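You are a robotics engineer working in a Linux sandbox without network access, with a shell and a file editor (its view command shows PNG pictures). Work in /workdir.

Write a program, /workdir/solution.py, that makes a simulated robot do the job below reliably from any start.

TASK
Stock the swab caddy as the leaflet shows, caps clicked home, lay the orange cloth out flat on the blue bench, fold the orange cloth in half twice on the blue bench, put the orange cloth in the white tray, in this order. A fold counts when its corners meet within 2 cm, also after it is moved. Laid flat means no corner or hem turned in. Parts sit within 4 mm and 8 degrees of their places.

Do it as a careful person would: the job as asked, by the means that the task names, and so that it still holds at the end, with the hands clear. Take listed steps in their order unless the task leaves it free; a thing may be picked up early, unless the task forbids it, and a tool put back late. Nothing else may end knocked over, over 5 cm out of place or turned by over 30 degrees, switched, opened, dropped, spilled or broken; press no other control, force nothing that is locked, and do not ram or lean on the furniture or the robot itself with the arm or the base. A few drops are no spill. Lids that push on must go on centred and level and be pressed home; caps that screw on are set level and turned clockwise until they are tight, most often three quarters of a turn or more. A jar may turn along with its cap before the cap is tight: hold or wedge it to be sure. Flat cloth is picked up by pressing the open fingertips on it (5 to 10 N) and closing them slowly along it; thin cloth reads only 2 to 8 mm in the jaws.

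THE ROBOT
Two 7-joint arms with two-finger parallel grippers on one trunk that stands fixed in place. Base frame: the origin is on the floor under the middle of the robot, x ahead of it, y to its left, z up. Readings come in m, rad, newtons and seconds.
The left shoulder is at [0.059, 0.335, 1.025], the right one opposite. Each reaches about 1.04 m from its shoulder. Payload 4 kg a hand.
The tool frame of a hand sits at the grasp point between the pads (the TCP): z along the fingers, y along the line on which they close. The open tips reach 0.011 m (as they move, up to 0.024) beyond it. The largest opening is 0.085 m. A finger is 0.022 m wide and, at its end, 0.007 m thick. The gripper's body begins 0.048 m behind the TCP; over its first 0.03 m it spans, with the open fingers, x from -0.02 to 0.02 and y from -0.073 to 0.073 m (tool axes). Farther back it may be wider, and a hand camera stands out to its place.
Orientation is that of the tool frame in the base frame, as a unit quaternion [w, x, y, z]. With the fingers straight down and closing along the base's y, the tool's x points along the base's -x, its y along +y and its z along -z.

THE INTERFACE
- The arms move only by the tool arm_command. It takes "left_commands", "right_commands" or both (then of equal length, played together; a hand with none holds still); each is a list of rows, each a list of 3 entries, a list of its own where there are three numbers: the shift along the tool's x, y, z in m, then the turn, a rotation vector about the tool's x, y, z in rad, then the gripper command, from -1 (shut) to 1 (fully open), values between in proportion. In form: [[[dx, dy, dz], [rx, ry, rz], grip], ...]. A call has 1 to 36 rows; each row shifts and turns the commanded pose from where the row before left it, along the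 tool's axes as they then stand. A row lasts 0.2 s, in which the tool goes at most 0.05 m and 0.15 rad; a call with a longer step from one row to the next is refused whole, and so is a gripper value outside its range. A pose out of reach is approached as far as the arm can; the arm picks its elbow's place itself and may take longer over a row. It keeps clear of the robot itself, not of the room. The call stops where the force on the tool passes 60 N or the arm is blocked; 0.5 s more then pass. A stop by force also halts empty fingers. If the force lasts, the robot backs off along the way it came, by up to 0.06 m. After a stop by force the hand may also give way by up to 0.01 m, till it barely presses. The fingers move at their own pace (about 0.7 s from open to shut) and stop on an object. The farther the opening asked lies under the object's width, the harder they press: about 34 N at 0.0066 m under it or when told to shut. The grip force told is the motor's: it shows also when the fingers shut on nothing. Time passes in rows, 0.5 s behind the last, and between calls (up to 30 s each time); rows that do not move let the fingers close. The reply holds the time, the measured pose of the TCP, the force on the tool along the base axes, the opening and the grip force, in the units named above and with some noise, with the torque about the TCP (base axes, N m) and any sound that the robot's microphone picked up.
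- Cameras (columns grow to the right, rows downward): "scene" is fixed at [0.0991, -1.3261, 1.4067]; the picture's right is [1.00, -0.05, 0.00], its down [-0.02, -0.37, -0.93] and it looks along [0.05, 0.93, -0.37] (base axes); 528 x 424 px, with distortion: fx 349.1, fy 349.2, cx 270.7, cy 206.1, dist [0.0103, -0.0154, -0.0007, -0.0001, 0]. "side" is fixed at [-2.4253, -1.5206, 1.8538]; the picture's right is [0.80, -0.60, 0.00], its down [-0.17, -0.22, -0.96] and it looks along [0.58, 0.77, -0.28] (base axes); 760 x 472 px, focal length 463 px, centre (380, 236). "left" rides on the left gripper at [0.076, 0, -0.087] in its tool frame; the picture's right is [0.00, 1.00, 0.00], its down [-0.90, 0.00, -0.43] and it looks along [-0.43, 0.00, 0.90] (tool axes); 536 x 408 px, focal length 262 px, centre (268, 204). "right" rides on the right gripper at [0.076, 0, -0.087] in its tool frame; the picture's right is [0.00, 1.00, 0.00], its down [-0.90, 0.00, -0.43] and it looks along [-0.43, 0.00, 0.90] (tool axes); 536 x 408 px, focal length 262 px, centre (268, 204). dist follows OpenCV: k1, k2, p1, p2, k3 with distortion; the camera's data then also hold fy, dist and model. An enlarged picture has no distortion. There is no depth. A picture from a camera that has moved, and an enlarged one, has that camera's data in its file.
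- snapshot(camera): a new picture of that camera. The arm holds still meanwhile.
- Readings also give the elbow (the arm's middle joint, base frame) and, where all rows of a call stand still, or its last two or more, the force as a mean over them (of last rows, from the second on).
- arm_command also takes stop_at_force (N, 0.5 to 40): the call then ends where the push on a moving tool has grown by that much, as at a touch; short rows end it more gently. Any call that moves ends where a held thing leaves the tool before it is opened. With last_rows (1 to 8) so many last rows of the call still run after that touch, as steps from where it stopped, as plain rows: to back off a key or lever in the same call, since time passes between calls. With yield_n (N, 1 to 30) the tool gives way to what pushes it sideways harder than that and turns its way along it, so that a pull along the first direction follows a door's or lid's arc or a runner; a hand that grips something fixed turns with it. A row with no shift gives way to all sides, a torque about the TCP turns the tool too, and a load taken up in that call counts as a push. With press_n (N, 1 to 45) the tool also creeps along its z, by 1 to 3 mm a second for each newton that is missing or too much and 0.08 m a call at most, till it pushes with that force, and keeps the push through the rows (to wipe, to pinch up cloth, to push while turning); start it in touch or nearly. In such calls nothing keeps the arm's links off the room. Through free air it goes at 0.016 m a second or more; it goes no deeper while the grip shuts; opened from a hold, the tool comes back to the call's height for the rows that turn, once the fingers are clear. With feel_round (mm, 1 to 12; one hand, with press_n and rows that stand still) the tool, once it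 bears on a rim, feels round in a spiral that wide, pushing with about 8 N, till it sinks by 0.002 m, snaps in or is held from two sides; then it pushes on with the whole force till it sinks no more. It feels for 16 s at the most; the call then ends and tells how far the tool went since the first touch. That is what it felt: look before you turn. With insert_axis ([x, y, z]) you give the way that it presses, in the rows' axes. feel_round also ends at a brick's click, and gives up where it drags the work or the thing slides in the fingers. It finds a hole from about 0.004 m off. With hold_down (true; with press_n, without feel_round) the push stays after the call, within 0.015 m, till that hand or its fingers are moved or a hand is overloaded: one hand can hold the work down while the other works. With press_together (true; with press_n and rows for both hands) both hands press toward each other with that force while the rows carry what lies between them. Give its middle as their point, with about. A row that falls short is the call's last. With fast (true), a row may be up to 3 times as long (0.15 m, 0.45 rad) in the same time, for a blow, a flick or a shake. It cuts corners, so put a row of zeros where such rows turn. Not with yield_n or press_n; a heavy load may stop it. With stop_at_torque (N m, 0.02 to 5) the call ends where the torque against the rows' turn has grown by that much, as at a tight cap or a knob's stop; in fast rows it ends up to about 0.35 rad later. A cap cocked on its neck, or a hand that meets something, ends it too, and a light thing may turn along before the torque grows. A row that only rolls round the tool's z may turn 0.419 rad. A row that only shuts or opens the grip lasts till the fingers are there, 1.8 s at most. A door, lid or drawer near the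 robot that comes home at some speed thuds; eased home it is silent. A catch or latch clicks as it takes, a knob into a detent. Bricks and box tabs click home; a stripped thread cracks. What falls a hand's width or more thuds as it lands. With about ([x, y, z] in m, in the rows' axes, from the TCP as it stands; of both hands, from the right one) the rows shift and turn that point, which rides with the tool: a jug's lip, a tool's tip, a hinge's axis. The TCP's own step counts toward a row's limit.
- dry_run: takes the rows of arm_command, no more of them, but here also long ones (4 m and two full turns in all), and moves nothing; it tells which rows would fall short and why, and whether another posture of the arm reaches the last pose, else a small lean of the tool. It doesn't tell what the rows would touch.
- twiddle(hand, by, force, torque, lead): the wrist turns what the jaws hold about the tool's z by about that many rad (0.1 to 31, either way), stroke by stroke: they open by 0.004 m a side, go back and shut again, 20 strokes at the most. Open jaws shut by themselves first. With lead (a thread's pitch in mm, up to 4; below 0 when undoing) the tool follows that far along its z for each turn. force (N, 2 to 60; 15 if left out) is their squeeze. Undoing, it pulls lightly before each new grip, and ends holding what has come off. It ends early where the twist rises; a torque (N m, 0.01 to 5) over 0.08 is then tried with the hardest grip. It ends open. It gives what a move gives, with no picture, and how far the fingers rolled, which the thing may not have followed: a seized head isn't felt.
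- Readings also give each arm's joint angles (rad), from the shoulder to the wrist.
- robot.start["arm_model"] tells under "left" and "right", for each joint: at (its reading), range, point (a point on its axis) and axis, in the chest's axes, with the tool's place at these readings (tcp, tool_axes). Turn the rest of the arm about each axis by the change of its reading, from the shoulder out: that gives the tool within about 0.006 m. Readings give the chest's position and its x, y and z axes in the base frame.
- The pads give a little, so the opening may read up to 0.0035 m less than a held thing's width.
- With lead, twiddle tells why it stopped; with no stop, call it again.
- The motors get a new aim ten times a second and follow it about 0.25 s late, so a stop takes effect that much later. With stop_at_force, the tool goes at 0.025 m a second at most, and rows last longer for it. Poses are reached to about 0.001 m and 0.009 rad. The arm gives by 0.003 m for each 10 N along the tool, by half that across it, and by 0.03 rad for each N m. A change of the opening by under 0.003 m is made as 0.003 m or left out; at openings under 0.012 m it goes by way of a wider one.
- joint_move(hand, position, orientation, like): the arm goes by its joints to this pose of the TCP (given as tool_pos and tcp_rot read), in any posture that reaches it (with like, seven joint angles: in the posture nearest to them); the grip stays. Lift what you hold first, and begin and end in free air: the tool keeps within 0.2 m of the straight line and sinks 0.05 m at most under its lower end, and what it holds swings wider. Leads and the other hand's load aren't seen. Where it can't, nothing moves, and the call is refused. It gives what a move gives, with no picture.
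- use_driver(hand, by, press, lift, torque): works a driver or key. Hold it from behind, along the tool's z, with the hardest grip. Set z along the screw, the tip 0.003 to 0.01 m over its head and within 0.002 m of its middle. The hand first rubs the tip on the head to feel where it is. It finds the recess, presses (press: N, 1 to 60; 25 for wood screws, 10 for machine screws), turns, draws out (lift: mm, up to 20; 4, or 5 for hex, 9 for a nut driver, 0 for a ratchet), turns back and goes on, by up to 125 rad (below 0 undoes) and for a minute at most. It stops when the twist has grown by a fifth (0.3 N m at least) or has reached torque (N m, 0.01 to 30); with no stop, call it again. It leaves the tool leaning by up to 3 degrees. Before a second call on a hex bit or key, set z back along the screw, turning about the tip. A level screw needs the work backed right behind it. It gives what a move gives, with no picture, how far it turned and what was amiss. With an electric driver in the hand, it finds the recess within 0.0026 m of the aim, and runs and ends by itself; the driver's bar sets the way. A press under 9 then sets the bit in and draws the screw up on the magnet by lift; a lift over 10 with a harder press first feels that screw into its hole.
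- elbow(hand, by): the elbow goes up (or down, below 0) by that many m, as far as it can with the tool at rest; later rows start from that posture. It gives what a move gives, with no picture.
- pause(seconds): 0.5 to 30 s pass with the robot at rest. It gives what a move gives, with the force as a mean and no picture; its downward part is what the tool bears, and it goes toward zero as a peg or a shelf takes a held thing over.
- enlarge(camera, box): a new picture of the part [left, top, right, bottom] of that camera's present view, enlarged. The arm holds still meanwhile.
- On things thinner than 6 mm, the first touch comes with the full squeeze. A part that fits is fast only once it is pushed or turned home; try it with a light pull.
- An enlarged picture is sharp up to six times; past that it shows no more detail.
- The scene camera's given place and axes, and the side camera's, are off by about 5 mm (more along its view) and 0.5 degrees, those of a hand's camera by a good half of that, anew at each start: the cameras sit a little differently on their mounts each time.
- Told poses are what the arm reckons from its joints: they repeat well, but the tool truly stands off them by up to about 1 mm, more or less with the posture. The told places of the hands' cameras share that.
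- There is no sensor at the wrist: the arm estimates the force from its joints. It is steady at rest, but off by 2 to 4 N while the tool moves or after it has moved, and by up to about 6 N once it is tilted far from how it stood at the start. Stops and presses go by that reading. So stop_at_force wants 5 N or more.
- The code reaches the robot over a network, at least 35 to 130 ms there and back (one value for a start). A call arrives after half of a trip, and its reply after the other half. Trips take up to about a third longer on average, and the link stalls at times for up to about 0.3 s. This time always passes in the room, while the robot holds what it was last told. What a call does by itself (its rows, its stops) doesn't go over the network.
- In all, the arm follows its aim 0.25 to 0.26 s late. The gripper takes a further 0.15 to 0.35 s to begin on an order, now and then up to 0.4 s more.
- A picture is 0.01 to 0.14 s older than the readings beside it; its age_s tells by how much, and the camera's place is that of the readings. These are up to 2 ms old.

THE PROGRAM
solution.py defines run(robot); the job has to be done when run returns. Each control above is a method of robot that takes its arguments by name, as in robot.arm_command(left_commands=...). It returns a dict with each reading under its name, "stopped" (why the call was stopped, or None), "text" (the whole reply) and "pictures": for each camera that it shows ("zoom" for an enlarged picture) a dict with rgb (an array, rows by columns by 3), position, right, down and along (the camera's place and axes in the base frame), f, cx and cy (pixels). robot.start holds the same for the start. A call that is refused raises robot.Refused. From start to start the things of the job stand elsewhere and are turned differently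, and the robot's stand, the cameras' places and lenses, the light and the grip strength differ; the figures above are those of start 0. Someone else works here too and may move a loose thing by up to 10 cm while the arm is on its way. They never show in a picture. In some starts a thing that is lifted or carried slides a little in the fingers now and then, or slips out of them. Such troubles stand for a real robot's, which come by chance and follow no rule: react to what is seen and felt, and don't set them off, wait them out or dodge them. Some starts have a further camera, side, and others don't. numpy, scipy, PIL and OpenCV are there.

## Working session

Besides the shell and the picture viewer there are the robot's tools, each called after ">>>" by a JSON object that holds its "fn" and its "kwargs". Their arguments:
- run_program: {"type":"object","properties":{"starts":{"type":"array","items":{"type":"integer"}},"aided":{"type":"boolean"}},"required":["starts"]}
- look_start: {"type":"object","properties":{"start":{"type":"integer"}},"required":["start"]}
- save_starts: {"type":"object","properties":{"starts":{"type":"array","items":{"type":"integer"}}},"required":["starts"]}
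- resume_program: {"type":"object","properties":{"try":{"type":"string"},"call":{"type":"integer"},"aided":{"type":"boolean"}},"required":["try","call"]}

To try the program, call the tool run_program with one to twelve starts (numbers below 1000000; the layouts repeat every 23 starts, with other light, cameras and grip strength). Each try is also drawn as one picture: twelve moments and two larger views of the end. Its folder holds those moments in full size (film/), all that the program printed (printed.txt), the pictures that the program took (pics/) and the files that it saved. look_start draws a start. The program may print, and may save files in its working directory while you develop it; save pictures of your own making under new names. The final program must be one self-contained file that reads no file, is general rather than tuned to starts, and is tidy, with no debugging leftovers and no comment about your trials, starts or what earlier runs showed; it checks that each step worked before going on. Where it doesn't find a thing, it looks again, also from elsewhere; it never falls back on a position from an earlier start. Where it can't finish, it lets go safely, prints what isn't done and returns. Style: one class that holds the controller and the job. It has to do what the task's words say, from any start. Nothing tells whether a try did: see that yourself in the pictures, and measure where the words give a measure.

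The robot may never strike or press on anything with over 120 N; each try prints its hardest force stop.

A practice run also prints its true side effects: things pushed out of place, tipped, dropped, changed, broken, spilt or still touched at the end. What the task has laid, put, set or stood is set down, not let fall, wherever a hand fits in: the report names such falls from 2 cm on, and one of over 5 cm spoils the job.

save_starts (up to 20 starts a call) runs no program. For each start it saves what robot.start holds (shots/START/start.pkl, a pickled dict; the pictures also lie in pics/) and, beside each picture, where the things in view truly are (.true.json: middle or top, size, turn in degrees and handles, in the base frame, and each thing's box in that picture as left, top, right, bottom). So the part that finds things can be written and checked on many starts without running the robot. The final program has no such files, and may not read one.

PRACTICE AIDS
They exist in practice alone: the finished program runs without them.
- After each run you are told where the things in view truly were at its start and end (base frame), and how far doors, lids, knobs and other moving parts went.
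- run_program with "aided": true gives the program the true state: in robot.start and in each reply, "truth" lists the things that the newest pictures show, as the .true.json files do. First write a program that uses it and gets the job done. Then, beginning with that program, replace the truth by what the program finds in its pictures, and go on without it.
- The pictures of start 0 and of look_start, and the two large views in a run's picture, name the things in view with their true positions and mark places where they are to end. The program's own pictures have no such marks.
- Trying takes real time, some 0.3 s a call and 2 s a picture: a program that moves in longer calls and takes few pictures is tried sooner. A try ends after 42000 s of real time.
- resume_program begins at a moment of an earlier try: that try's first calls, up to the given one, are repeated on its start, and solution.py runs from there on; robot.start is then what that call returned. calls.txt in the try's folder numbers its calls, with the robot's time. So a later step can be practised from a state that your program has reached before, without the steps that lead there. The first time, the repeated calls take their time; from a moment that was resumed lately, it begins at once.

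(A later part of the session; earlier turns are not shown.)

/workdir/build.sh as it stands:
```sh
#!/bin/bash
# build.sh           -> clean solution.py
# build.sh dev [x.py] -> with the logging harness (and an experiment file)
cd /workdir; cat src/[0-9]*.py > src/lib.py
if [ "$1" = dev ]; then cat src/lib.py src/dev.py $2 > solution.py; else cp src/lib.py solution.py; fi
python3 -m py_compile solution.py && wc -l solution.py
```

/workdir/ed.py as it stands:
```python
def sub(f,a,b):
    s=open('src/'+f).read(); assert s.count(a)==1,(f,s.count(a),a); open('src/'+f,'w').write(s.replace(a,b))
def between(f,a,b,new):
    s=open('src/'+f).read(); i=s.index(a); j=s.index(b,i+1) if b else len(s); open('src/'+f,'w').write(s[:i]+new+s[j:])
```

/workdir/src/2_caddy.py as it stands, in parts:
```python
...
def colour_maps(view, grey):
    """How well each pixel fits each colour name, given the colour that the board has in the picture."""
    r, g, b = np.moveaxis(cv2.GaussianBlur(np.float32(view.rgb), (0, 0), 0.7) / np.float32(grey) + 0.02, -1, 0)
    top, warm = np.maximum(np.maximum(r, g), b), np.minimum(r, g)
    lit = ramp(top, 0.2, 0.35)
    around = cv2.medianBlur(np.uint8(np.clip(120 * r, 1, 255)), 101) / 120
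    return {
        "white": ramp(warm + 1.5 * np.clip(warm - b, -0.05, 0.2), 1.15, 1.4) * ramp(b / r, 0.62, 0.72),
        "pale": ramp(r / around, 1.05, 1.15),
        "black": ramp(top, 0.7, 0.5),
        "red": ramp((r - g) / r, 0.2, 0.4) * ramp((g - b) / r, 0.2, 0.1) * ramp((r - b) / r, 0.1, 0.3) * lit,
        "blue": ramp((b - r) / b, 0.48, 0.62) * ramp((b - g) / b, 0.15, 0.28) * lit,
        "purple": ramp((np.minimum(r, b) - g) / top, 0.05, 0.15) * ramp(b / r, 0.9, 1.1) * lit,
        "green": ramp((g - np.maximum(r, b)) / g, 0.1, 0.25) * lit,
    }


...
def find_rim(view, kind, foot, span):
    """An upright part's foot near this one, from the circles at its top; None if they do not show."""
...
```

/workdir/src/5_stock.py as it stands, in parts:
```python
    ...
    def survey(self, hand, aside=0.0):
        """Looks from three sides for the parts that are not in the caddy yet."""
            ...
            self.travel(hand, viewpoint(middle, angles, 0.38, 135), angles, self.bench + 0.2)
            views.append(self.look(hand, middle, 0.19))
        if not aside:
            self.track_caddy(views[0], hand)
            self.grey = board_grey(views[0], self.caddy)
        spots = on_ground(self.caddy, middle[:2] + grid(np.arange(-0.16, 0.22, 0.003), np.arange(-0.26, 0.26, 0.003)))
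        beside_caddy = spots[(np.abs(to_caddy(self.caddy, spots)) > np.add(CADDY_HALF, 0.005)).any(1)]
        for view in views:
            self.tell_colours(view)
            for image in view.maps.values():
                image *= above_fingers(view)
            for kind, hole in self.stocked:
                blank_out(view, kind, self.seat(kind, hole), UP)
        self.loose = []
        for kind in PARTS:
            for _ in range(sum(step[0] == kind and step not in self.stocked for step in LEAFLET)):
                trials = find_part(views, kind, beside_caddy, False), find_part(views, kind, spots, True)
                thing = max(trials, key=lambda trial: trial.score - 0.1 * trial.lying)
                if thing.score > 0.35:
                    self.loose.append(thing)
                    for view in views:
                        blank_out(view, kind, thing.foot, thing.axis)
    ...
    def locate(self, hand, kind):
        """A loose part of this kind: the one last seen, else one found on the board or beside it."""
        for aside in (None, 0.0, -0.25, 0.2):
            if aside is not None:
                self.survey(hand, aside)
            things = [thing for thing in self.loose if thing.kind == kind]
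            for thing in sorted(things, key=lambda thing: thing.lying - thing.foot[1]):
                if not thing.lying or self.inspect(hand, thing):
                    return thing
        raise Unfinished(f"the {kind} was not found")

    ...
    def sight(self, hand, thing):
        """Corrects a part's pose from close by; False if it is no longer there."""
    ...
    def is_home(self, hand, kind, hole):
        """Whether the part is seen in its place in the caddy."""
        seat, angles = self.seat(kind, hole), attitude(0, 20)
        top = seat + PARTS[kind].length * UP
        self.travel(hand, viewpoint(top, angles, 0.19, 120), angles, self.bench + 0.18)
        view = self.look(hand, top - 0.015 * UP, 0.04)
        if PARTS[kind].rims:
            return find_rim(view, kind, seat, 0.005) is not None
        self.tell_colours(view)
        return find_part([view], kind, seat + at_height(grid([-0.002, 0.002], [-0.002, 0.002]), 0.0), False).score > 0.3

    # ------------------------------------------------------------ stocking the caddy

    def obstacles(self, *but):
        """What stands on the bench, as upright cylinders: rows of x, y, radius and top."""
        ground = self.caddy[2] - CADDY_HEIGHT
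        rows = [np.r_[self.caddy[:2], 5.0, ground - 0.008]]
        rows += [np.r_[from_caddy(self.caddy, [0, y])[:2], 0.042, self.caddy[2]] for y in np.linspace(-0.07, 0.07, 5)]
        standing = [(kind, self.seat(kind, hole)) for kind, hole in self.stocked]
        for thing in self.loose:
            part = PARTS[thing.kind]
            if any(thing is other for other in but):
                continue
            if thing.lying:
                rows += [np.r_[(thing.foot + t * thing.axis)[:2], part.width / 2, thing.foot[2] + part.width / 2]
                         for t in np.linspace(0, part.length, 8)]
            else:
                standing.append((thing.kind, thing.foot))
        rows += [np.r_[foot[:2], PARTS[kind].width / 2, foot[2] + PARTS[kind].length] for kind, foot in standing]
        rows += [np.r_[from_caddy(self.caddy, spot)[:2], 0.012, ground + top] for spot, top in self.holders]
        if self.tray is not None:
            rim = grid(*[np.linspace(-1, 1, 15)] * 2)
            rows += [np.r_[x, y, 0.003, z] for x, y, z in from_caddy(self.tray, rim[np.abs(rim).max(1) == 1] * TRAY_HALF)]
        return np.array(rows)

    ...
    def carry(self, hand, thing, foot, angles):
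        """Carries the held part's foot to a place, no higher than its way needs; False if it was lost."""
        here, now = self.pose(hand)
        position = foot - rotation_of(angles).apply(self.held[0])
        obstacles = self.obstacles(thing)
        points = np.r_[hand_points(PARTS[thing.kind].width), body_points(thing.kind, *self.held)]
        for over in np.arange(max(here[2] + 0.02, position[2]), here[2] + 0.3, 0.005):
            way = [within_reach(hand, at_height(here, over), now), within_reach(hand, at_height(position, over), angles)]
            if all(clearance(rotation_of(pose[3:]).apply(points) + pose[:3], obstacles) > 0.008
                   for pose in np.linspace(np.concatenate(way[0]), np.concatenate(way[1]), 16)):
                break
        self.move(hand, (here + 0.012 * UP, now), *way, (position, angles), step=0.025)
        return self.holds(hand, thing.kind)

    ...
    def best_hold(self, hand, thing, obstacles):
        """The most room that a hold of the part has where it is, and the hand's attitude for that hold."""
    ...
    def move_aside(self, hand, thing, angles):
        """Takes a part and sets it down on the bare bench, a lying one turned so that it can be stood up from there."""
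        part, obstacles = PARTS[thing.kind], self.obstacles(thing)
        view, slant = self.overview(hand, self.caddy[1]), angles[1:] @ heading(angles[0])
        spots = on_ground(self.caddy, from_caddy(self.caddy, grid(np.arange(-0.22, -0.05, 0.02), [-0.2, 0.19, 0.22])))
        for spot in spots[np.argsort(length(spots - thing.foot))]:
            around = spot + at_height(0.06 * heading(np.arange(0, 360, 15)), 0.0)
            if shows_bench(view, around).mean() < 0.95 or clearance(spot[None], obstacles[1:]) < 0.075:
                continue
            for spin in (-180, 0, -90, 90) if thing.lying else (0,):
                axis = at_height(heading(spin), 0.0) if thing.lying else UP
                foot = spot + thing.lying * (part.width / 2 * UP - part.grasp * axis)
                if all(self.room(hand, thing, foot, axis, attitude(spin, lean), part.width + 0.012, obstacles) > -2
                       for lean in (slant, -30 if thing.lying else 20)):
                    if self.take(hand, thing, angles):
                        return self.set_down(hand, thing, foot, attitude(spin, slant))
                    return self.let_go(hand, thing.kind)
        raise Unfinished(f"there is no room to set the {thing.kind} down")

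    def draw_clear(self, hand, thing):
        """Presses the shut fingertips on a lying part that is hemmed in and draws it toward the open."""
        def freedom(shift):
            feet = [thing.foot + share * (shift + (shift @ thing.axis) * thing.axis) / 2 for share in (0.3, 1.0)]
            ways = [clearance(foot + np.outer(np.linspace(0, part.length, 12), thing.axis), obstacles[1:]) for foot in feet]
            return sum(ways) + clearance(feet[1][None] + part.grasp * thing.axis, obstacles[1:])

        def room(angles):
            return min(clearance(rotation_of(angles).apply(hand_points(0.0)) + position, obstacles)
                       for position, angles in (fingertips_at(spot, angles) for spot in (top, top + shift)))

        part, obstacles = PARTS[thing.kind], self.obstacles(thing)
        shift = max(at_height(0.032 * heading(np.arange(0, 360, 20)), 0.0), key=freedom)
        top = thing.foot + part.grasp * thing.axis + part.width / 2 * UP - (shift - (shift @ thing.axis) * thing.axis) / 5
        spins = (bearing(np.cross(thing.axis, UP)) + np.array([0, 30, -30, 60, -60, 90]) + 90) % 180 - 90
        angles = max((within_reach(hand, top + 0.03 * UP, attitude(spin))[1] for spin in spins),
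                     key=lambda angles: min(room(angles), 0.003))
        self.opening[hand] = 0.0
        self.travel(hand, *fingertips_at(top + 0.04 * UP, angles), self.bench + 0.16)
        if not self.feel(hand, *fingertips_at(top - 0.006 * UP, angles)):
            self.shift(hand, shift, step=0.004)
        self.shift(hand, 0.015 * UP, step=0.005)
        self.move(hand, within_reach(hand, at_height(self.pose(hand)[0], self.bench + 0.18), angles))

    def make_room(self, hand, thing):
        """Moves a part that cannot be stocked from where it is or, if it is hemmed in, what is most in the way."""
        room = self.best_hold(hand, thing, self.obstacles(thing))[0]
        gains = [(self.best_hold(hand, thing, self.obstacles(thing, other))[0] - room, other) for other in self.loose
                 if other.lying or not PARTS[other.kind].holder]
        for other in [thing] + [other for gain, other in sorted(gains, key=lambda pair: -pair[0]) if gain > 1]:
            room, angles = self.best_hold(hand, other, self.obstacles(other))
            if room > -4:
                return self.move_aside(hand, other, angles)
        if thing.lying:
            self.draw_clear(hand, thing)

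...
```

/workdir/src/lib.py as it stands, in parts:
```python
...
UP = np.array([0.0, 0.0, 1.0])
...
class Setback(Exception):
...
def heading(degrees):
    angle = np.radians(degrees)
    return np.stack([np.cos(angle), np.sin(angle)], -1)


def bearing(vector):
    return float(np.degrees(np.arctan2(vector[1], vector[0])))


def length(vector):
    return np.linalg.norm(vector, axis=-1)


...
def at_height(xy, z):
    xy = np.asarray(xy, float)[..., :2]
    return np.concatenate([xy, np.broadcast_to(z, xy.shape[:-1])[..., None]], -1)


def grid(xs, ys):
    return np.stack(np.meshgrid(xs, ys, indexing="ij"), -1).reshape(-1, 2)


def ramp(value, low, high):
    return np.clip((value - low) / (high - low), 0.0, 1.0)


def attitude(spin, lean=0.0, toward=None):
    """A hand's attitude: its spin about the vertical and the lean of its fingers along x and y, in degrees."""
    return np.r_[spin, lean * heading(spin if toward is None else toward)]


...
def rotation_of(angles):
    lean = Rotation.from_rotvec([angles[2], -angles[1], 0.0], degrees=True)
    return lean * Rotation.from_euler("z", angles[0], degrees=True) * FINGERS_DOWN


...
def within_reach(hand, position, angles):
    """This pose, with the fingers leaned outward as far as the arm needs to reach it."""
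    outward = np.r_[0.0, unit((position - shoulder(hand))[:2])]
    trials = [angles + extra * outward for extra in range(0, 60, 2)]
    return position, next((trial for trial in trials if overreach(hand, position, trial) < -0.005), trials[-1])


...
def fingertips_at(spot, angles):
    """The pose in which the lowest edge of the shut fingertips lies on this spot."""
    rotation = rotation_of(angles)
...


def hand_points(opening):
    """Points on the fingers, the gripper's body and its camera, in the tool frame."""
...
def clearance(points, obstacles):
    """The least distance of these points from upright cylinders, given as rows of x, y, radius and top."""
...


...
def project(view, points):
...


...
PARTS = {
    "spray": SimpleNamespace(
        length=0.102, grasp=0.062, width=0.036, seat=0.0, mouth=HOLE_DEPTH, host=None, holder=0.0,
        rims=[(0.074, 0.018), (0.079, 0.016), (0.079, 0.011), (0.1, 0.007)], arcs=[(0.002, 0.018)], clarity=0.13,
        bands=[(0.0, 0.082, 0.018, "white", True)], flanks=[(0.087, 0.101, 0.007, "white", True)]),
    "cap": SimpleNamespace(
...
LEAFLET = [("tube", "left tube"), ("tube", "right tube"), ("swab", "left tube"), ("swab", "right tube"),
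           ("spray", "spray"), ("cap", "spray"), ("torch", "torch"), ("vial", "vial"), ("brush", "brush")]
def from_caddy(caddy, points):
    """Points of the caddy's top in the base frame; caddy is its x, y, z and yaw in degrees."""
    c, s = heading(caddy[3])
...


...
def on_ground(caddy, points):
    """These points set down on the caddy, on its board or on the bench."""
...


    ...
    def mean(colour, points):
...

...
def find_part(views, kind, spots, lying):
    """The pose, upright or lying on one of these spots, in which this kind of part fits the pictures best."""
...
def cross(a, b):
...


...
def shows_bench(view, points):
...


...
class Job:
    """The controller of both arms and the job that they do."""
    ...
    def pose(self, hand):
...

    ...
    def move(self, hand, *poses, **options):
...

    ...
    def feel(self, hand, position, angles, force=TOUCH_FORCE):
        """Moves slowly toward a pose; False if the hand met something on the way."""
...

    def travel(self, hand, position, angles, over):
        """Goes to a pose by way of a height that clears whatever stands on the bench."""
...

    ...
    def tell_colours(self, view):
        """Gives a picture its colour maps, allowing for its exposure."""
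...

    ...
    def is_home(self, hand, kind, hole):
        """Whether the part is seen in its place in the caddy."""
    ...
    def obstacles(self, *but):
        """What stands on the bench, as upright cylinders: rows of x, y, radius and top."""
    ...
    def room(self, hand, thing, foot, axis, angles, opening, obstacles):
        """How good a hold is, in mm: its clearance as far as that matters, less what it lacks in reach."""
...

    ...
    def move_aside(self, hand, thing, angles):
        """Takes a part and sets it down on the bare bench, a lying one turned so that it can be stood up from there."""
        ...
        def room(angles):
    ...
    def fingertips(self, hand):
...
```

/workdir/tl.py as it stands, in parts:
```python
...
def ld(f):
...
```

```bash
cd /workdir && grep -E "KIN|STOP|SHORT|Error|Refused" runs/067_start0/log.txt | sed -E 's/^ +//; s/, /,/g' | awk '/KIN/{n[$2]++; if(n[$2]==1||n[$2]==5||$2=="fail"||$6>3)print; next}{print}' | cut -c1-200
```

```text
KIN 0 dt 6.1 l 0.5 1 [0.5,-1.8,-0.6,1.3] r 1.4 0 [1.5,-1.7,-0.9,0.1]
KIN 0 dt 1.8 l 0.1 0 [0.9,-1.7,-0.6,0.9] r 0.9 0 [1.8,-1.5,-0.8,-0.3]
KIN 1 dt 5.0 l 1.6 1 [0.5,-1.4,-0.7,0.2] r 2.1 0 [1.3,-2.1,-0.7,1.5]
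KIN 1 dt 1.0 l 1.5 0 [0.6,-1.5,-0.8,0.2] r 1.2 0 [1.6,-1.9,-0.5,1.4]
KIN 2 dt 5.6 l 1.6 0 [0.5,-1.6,-1.0,0.4] r 1.2 1 [1.4,-2.0,-0.7,1.4]
KIN 2 dt 1.0 l 0.9 0 [0.6,-1.6,-1.0,0.3] r 1.1 0 [1.7,-1.8,-0.5,1.2]
KIN 4 dt 6.0 l 1.5 0 [0.5,-1.8,-0.6,1.2] r 1.3 0 [1.4,-1.8,-0.7,0.7]
KIN 4 dt 1.9 l 1.4 0 [0.8,-1.7,-0.7,0.9] r 0.5 0 [1.7,-1.4,-0.5,0.2]
KIN 5 dt 5.4 l 1.5 0 [0.9,-1.5,-0.8,0.3] r 1.9 0 [1.5,-2.0,-0.5,1.0]
KIN 5 dt 1.8 l 0.8 0 [1.0,-1.5,-0.8,0.2] r 0.4 0 [1.8,-1.5,-0.3,0.5]
KIN 7 dt 6.8 l 1.2 0 [0.5,-1.7,-0.6,1.2] r 0.4 0 [1.4,-1.8,-0.9,0.0]
KIN 7 dt 1.8 l 0.3 0 [0.9,-1.7,-0.6,0.9] r 0.3 0 [1.7,-1.6,-0.9,-0.4]
KIN 9 dt 5.4 l 1.7 0 [0.5,-1.5,-0.3,0.6] r 1.3 0 [1.5,-1.9,-0.5,0.7]
KIN 9 dt 1.0 l 1.4 0 [0.5,-1.8,-0.7,0.9] r 0.8 0 [1.8,-1.4,-0.4,0.1]
KIN 15 dt 6.7 l 0.9 0 [0.5,-1.3,-0.2,0.4] r 1.4 0 [1.5,-1.7,-0.7,0.3]
KIN 15 dt 1.2 l 1.1 1 [0.5,-1.8,-0.7,1.1] r 0.5 0 [1.8,-1.4,-0.7,-0.1]
KIN 18 dt 4.6 l 1.3 0 [0.8,-1.7,-0.6,0.8] r 2.1 0 [1.8,-1.7,-0.7,-0.0]
KIN 18 dt 1.2 l 1.0 0 [1.1,-1.5,-0.6,0.4] r 0.8 0 [2.1,-1.2,-0.8,-0.6]
KIN 30 dt 5.8 l 1.3 0 [0.5,-1.7,-0.4,1.2] r 1.2 0 [1.3,-1.8,-1.0,-0.0]
KIN 30 dt 1.1 l 1.9 0 [0.7,-1.7,-0.7,1.1] r 0.6 0 [1.6,-1.7,-1.0,-0.4]
KIN 31 dt 4.7 l 0.6 0 [0.5,-1.4,-1.0,0.1] r 2.2 0 [1.2,-2.1,-0.9,1.8]
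KIN 31 dt 1.1 l 0.5 0 [0.6,-1.4,-1.0,-0.1] r 0.5 0 [1.5,-2.0,-0.7,1.7]
```

```bash
cd /workdir && cat > t.py <<'E'
from tl import *
import collections
class R: start={}
res=collections.defaultdict(list)
for f in sorted(glob.glob('runs/02[2-9]*/*is_home.pkl')+glob.glob('runs/06[56]*/*is_home.pkl')):
    try: d=ld(f)
    except Exception: continue
    job=Job(R); vars(job).update(d['job']); v=d['view']
    if job.grey is None or len(job.stocked)>=9: continue
    job.tell_colours(v); kind,hole=LEAFLET[len(job.stocked)]
    def sc(kind,hole):
        seat=job.seat(kind,hole); return find_part([v],kind,seat+at_height(grid([-0.002,0.002],[-0.002,0.002]),0.0),False).score
    seat=job.seat(kind,hole); name={'tube':'swab tube','swab':'test swab','spray':'alcohol spray','cap':'spray cap','torch':'inspection torch','vial':'test strip vial','brush':'die brush'}[kind]
    T=[t for t in d['truth'] or [] if t['name']==name and length(np.array(t['centre'])-seat-PARTS[kind].length/2*UP)<0.006]
    res[kind,bool(T)].append((round(float(sc(kind,hole)),2),f[5:-12]))
    if T and kind in('tube','spray'):
        k={'tube':'swab','spray':'cap'}[kind]; res[k,False].append((round(float(sc(k,hole)),2),'syn'))
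    if T:
        for k,h in LEAFLET[len(job.stocked)+1:]:
            p=project(v,job.seat(k,h)+PARTS[k].length*0.8*UP)
            if h!=hole and (p>20).all() and (p<[516,388]).all(): res[k,False].append((round(float(sc(k,h)),2),'adj'))
for k in sorted(res):
    r=sorted(res[k]); print(k,len(r),r[:4] if k[1] else r[-4:],'median',r[len(r)//2][0])
E
python3 t.py
cat > t1.py <<'E'
from tl import *
class R: start={}
f=sorted(glob.glob('runs/066_start1/*move_aside.pkl'))[-1]; d=ld(f); job=Job(R); vars(job).update(d['job']); view=d['view']
thing=[t for t in job.loose if t.kind=='swab'][0]; obstacles=job.obstacles(thing); part=PARTS['swab']
spots = on_ground(job.caddy, from_caddy(job.caddy, grid(np.arange(-0.22, -0.05, 0.04), [-0.2, 0.19, 0.22])))
for spot in spots:
    around = spot + at_height(0.06 * heading(np.arange(0, 360, 15)), 0.0)
    print((spot*1000).round(),round(shows_bench(view, around).mean(),2),round(clearance(spot[None], obstacles[1:]),3),[[round(job.room('left',thing,spot+part.width/2*UP-part.grasp*at_height(heading(s),0),at_height(heading(s),0),attitude(s,l),0.03,obstacles)) for l in (20,-30)] for s in (-180,0,-90,90)])
E
python3 t1.py
```

```text
('brush', False) 17 [(0.0, 'adj'), (0.0, 'adj'), (0.0, 'adj'), (0.0, 'adj')] median 0.0
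('brush', True) 11 [(0.63, '024_start20/0261'), (0.63, '065_start14/0288'), (0.64, '065_start20/0277'), (0.68, '024_start18/0270')] median 0.7
('cap', False) 14 [(0.01, 'syn'), (0.01, 'syn'), (0.01, 'syn'), (0.5, '066_start2/0204')] median 0.0
('cap', True) 11 [(0.87, '024_start18/0187'), (0.87, '065_start14/0204'), (0.87, '065_start7/0204'), (0.88, '024_start20/0188')] median 0.9
('spray', False) 1 [(0.0, '066_start2/0169')] median 0.0
('spray', True) 12 [(0.81, '065_start22/0173'), (0.82, '024_start17/0162'), (0.82, '024_start20/0160'), (0.82, '065_start10/0192')] median 0.85
('swab', False) 57 [(0.0, 'syn'), (0.0, 'syn'), (0.0, 'syn'), (0.0, 'syn')] median 0.0
('swab', True) 28 [(0.83, '024_start18/0137'), (0.83, '065_start20/0151'), (0.83, '066_start2/0152'), (0.84, '024_start18/0106')] median 0.85
('torch', False) 27 [(0.12, 'adj'), (0.14, 'adj'), (0.16, 'adj'), (0.18, 'adj')] median 0.09
('torch', True) 11 [(0.57, '024_start21/0230'), (0.57, '065_start7/0241'), (0.59, '065_start10/0249'), (0.59, '065_start5/0229')] median 0.61
('tube', False) 19 [(0.0, 'adj'), (0.0, 'adj'), (0.0, 'adj'), (0.8, '066_start4/0060')] median 0.0
('tube', True) 33 [(0.7, '024_start18/0077'), (0.79, '065_start18/0075'), (0.79, '065_start18/0112'), (0.8, '024_start20/0077')] median 0.89
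('vial', False) 29 [(0.0, 'adj'), (0.0, 'adj'), (0.0, 'adj'), (0.0, 'adj')] median 0.0
('vial', True) 11 [(0.61, '024_start17/0244'), (0.61, '024_start18/0250'), (0.61, '065_start10/0275'), (0.61, '065_start14/0267')] median 0.61
[591.  87. 740.] 0.96 0.102 [[-3, -5], [-3, -40], [-3, -5], [-3, -6]]
[589. 477. 740.] 1.0 0.093 [[-3, -5], [-3, -5], [-3, -5], [-3, -5]]
[589. 507. 740.] 1.0 0.122 [[-3, -5], [-3, -5], [-3, -5], [-3, -5]]
[631.  87. 740.] 1.0 0.095 [[-20, -5], [-3, -116], [-3, -5], [-3, -8]]
[629. 477. 740.] 1.0 0.096 [[-3, -5], [-3, -58], [-3, -8], [-3, -5]]
[629. 507. 740.] 1.0 0.125 [[-3, -5], [-3, -70], [-3, -10], [-3, -5]]
[671.  87. 740.] 1.0 0.094 [[-95, -5], [-3, -191], [-3, -38], [-3, -5]]
[669. 477. 740.] 1.0 0.088 [[-37, -5], [-3, -136], [-3, -12], [-3, -5]]
[669. 507. 740.] 1.0 0.117 [[-49, -5], [-3, -148], [-3, -15], [-3, -5]]
[711.  88. 740.] 1.0 0.094 [[-170, -5], [-3, -268], [-3, -104], [-53, -5]]
[709. 478. 740.] 1.0 0.089 [[-115, -5], [-3, -215], [-3, -14], [-3, -5]]
[709. 508. 740.] 1.0 0.119 [[-127, -5], [-3, -226], [-3, -18], [-3, -26]]
[751.  88. 740.] 1.0 0.094 [[-246, -5], [-3, -344], [-3, -172], [-123, -5]]
[749. 478. 740.] 1.0 0.092 [[-194, -5], [-3, -294], [-36, -5], [-3, -73]]
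[749. 508. 740.] 1.0 0.12 [[-205, -5], [-3, -305], [-57, -5], [-3, -98]]
```

```bash
cd /workdir && python3 - <<'E'
from ed import *
sub('2_caddy.py','''    around = cv2.medianBlur(np.uint8(np.clip(120 * r, 1, 255)), 101) / 120
''','''    least = np.minimum(r, b)
    around = cv2.medianBlur(np.uint8(np.clip(120 * least, 90, 255)), 101) / 120
''')
sub('2_caddy.py','ramp(r / around, 1.05, 1.15)','ramp(least / around, 1.05, 1.15)')
between('5_stock.py','        if PARTS[kind].rims:\n            return find_rim(view, kind, seat','    # ------------------------------------------------------------ stocking','''        self.tell_colours(view)
        spots = seat + at_height(grid([-0.002, 0.002], [-0.002, 0.002]), 0.0)
        return (find_part([view], kind, spots, False).score > 0.38
                and (not PARTS[kind].rims or find_rim(view, kind, seat, 0.005) is not None))

''')
sub('5_stock.py','''        rows = [np.r_[self.caddy[:2], 5.0, ground - 0.008]]
        rows += [np.r_[from_caddy(self.caddy, [0, y])[:2], 0.042, self.caddy[2]] for y in np.linspace(-0.07, 0.07, 5)]
''','''        rows = [np.r_[from_caddy(self.caddy, [0, y])[:2], 0.04, self.caddy[2]] for y in np.linspace(-0.07, 0.07, 9)]
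''')
sub('5_stock.py','''        obstacles = self.obstacles(thing)
        points = np.r_[hand_points''','''        obstacles = np.r_[self.obstacles(thing), [[*here[:2], 1.0, self.bench]]]
        points = np.r_[hand_points''')
sub('5_stock.py','clearance(spot[None], obstacles[1:]) < 0.075','clearance(spot[None], obstacles) < 0.075')
sub('5_stock.py','key=lambda thing: thing.lying - thing.foot[1])','key=lambda thing: -thing.lying - thing.foot[1])')
between('5_stock.py','    def draw_clear','    def make_room','''    def draw_clear(self, hand, thing):
        """Presses the shut fingertips on a lying part that is hemmed in, and slides or rolls it into the open."""
        def worth(shift, angles):
            follows = (shift + (shift @ thing.axis) * thing.axis) / 2
            shares = np.linspace(0, 1, 6)
            gaps = [clearance(core + share * follows, obstacles) for share in shares]
            fingers = rotation_of(angles).apply(hand_points(0.0)) + fingertips_at(top, angles)[0]
            free = min(clearance(fingers + share * shift, obstacles) for share in shares)
            moved = SimpleNamespace(kind=thing.kind, foot=thing.foot + follows, axis=thing.axis, lying=True)
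            squeeze = min(min(gaps) - min(gaps[0], part.width / 2), 0.0) + 2 * min(free, 0.0)
            return max(self.best_hold(hand, moved, obstacles)[0], -15) + 1000 * squeeze - 30 * length(shift)

        part, obstacles = PARTS[thing.kind], self.obstacles(thing)
        core = thing.foot + np.outer(np.linspace(0, part.length, 12), thing.axis)
        top = thing.foot + part.grasp * thing.axis + part.width / 2 * UP
        ways = [0.03 * thing.axis, 0.06 * thing.axis, 0.09 * thing.axis, 0.024 * np.cross(UP, thing.axis)]
        spins = (bearing(thing.axis) + np.array([0, 45, 90, 135]) + 90) % 180 - 90
        shift, angles = max(((sign * way, within_reach(hand, top + sign * way + 0.04 * UP, attitude(spin))[1])
                             for way in ways for sign in (1, -1) for spin in spins), key=lambda move: worth(*move))
        self.opening[hand] = 0.0
        self.travel(hand, *fingertips_at(top + 0.04 * UP, angles), self.bench + 0.16)
        if not self.feel(hand, *fingertips_at(top - 0.008 * UP, angles)) and self.fingertips(hand)[2] < top[2] + 0.007:
            self.shift(hand, shift, step=0.005)
        self.shift(hand, 0.015 * UP, step=0.005)
        self.move(hand, within_reach(hand, at_height(self.pose(hand)[0], self.bench + 0.18), angles))

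''')
E
./build.sh && cat > t.py <<'E'
from tl import *
import re
class R: start={}
def surveys(d):
    L=open(d+'/log.txt').read()
    return [re.findall(r'pic (\d+_survey)',m) for m in re.findall(r'> survey left(?: 0)?\n(.*?)< survey',L,re.S)]
for d,i,kind in (('065_start18',-1,'swab'),('023_start17',-1,'tube'),('066_start0',1,'tube'),('066_start1',1,'swab'),('066_start4',1,'tube'),('066_start4',2,'tube'),('066_start6',2,'swab'),('066_start0',2,'tube')):
    S=surveys('runs/'+d)[i]; Ds=[ld(f'runs/{d}/{g}.pkl') for g in S]; job=Job(R); vars(job).update(Ds[-1]['job']); views=[D['view'] for D in Ds]
    it=iter(views); job.look=lambda *a:next(it); job.travel=lambda *a:0; job.track_caddy=lambda *a:0
    job.survey('left'); print(d,S[0],[(t['centre'],t['yaw']) for t in Ds[-1]['truth'] if t.get('tilt',0)>45 and 'brush' not in t['name']])
    print('   ',[(th.kind,np.round(1000*(th.foot+PARTS[th.kind].length/2*th.axis)).astype(int).tolist(),th.lying and round(bearing(th.axis)),round(float(th.score),2)) for th in job.loose if th.kind==kind])
    ths=[t for t in job.loose if t.kind==kind and t.lying]
    if ths:
        job.move_aside=lambda h,o,a:print('    aside',o.kind,a); job.feel=lambda h,p,a:print('    draw',a); job.fingertips=lambda h:np.zeros(3); job.shift=lambda h,s,**k:print('    shift',s*1000) if not s[2] else 0; job.move=lambda *a:0; job.pose=lambda h:(np.zeros(3),0)
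        t=time.time(); job.make_room('left',ths[0]); print('    %.1fs'%(time.time()-t))
for f in sorted(glob.glob('runs/066_start[0146]/*sight.pkl'))+sorted(glob.glob('runs/065_start3/*sight.pkl')):
    L=open(f[:-14]+'log.txt').read(); m=re.search(r'> sight left \{kind=(\w+) foot=\[(.*?)\] axis=\[(.*?)\] lying=True.*\n.*pic '+f[-14:-4],L)
    if not m: continue
    d=ld(f); job=Job(R); vars(job).update(d['job']); job.look=lambda *a:d['view']; th=SimpleNamespace(kind=m[1],foot=np.fromstring(m[2],sep=' '),axis=np.fromstring(m[3],sep=' '),lying=True)
    import lib; fp=lib.find_part; out=[]; lib.find_part=lambda *a:(out.append(fp(*a)),out[-1])[1]; job.sight('left',th); lib.find_part=fp
    print(f[9:-10],m[1],round(out[0].score,2),end=' | ')
E
python3 t.py
```

```text
1639 solution.py
065_start18 0163_survey [([0.658, 0.199, 0.757], 101.0)]
    [('swab', [656, 198, 757], 12, 0.57)]
    aside torch [ 0. 20.  0.]
    0.1s
023_start17 0077_survey [([0.708, 0.268, 0.757], 3.0)]
    [('tube', [709, 268, 756], -87, 0.62)]
    aside torch [ 0. 20.  0.]
    0.1s
066_start0 0063_survey []
    [('tube', [600, 325, 785], False, 0.71)]
066_start1 0115_survey [([0.616, 0.343, 0.757], -116.0)]
    [('swab', [604, 200, 786], False, 0.97), ('swab', [614, 344, 757], -26, 0.84)]
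    aside swab [-25.7  18.   -8.7]
    0.1s
066_start4 0063_survey [([0.784, 0.315, 0.79], -98.0)]
    [('tube', [784, 314, 790], -10, 0.8), ('tube', [772, 316, 785], False, 0.63)]
    aside tube [-10.    9.8  -1.7]
    0.1s
066_start4 0169_survey [([0.796, 0.325, 0.79], -67.0), ([0.647, 0.355, 0.757], 70.0)]
    [('tube', [798, 325, 790], -157, 0.79), ('tube', [817, 333, 790], -157, 0.62)]
    aside tube [-157.3    9.2    3.9]
    0.1s
066_start6 0173_survey [([0.762, 0.321, 0.757], 0.0)]
    [('swab', [761, 319, 757], 92, 0.76)]
    draw [-88.3   0.    0. ]
    shift [-1.8 60.   0. ]
    0.5s
066_start0 0107_survey []
    [('tube', [570, 369, 756], 90, 0.39)]
    draw [-90.   0.   0.]
    shift [-24.   0.   0.]
    0.5s
start0/0099 tube 0.36 | start0/0116 tube 0.32 | start0/0137 tube 0.4 | start1/0155 swab 0.96 | start6/0165 swab 0.7 | start6/0182 swab 0.66 | start6/0199 swab 0.69 | start6/0216 swab 0.67 | start6/0233 swab 0.66 | start6/0250 swab 0.68 | start6/0267 swab 0.71 | start6/0284 swab 0.65 | start6/0301 swab 0.65 | start6/0318 swab 0.65 | start3/0270 brush 1.0 | start3/0275 brush 0.95 | 
```

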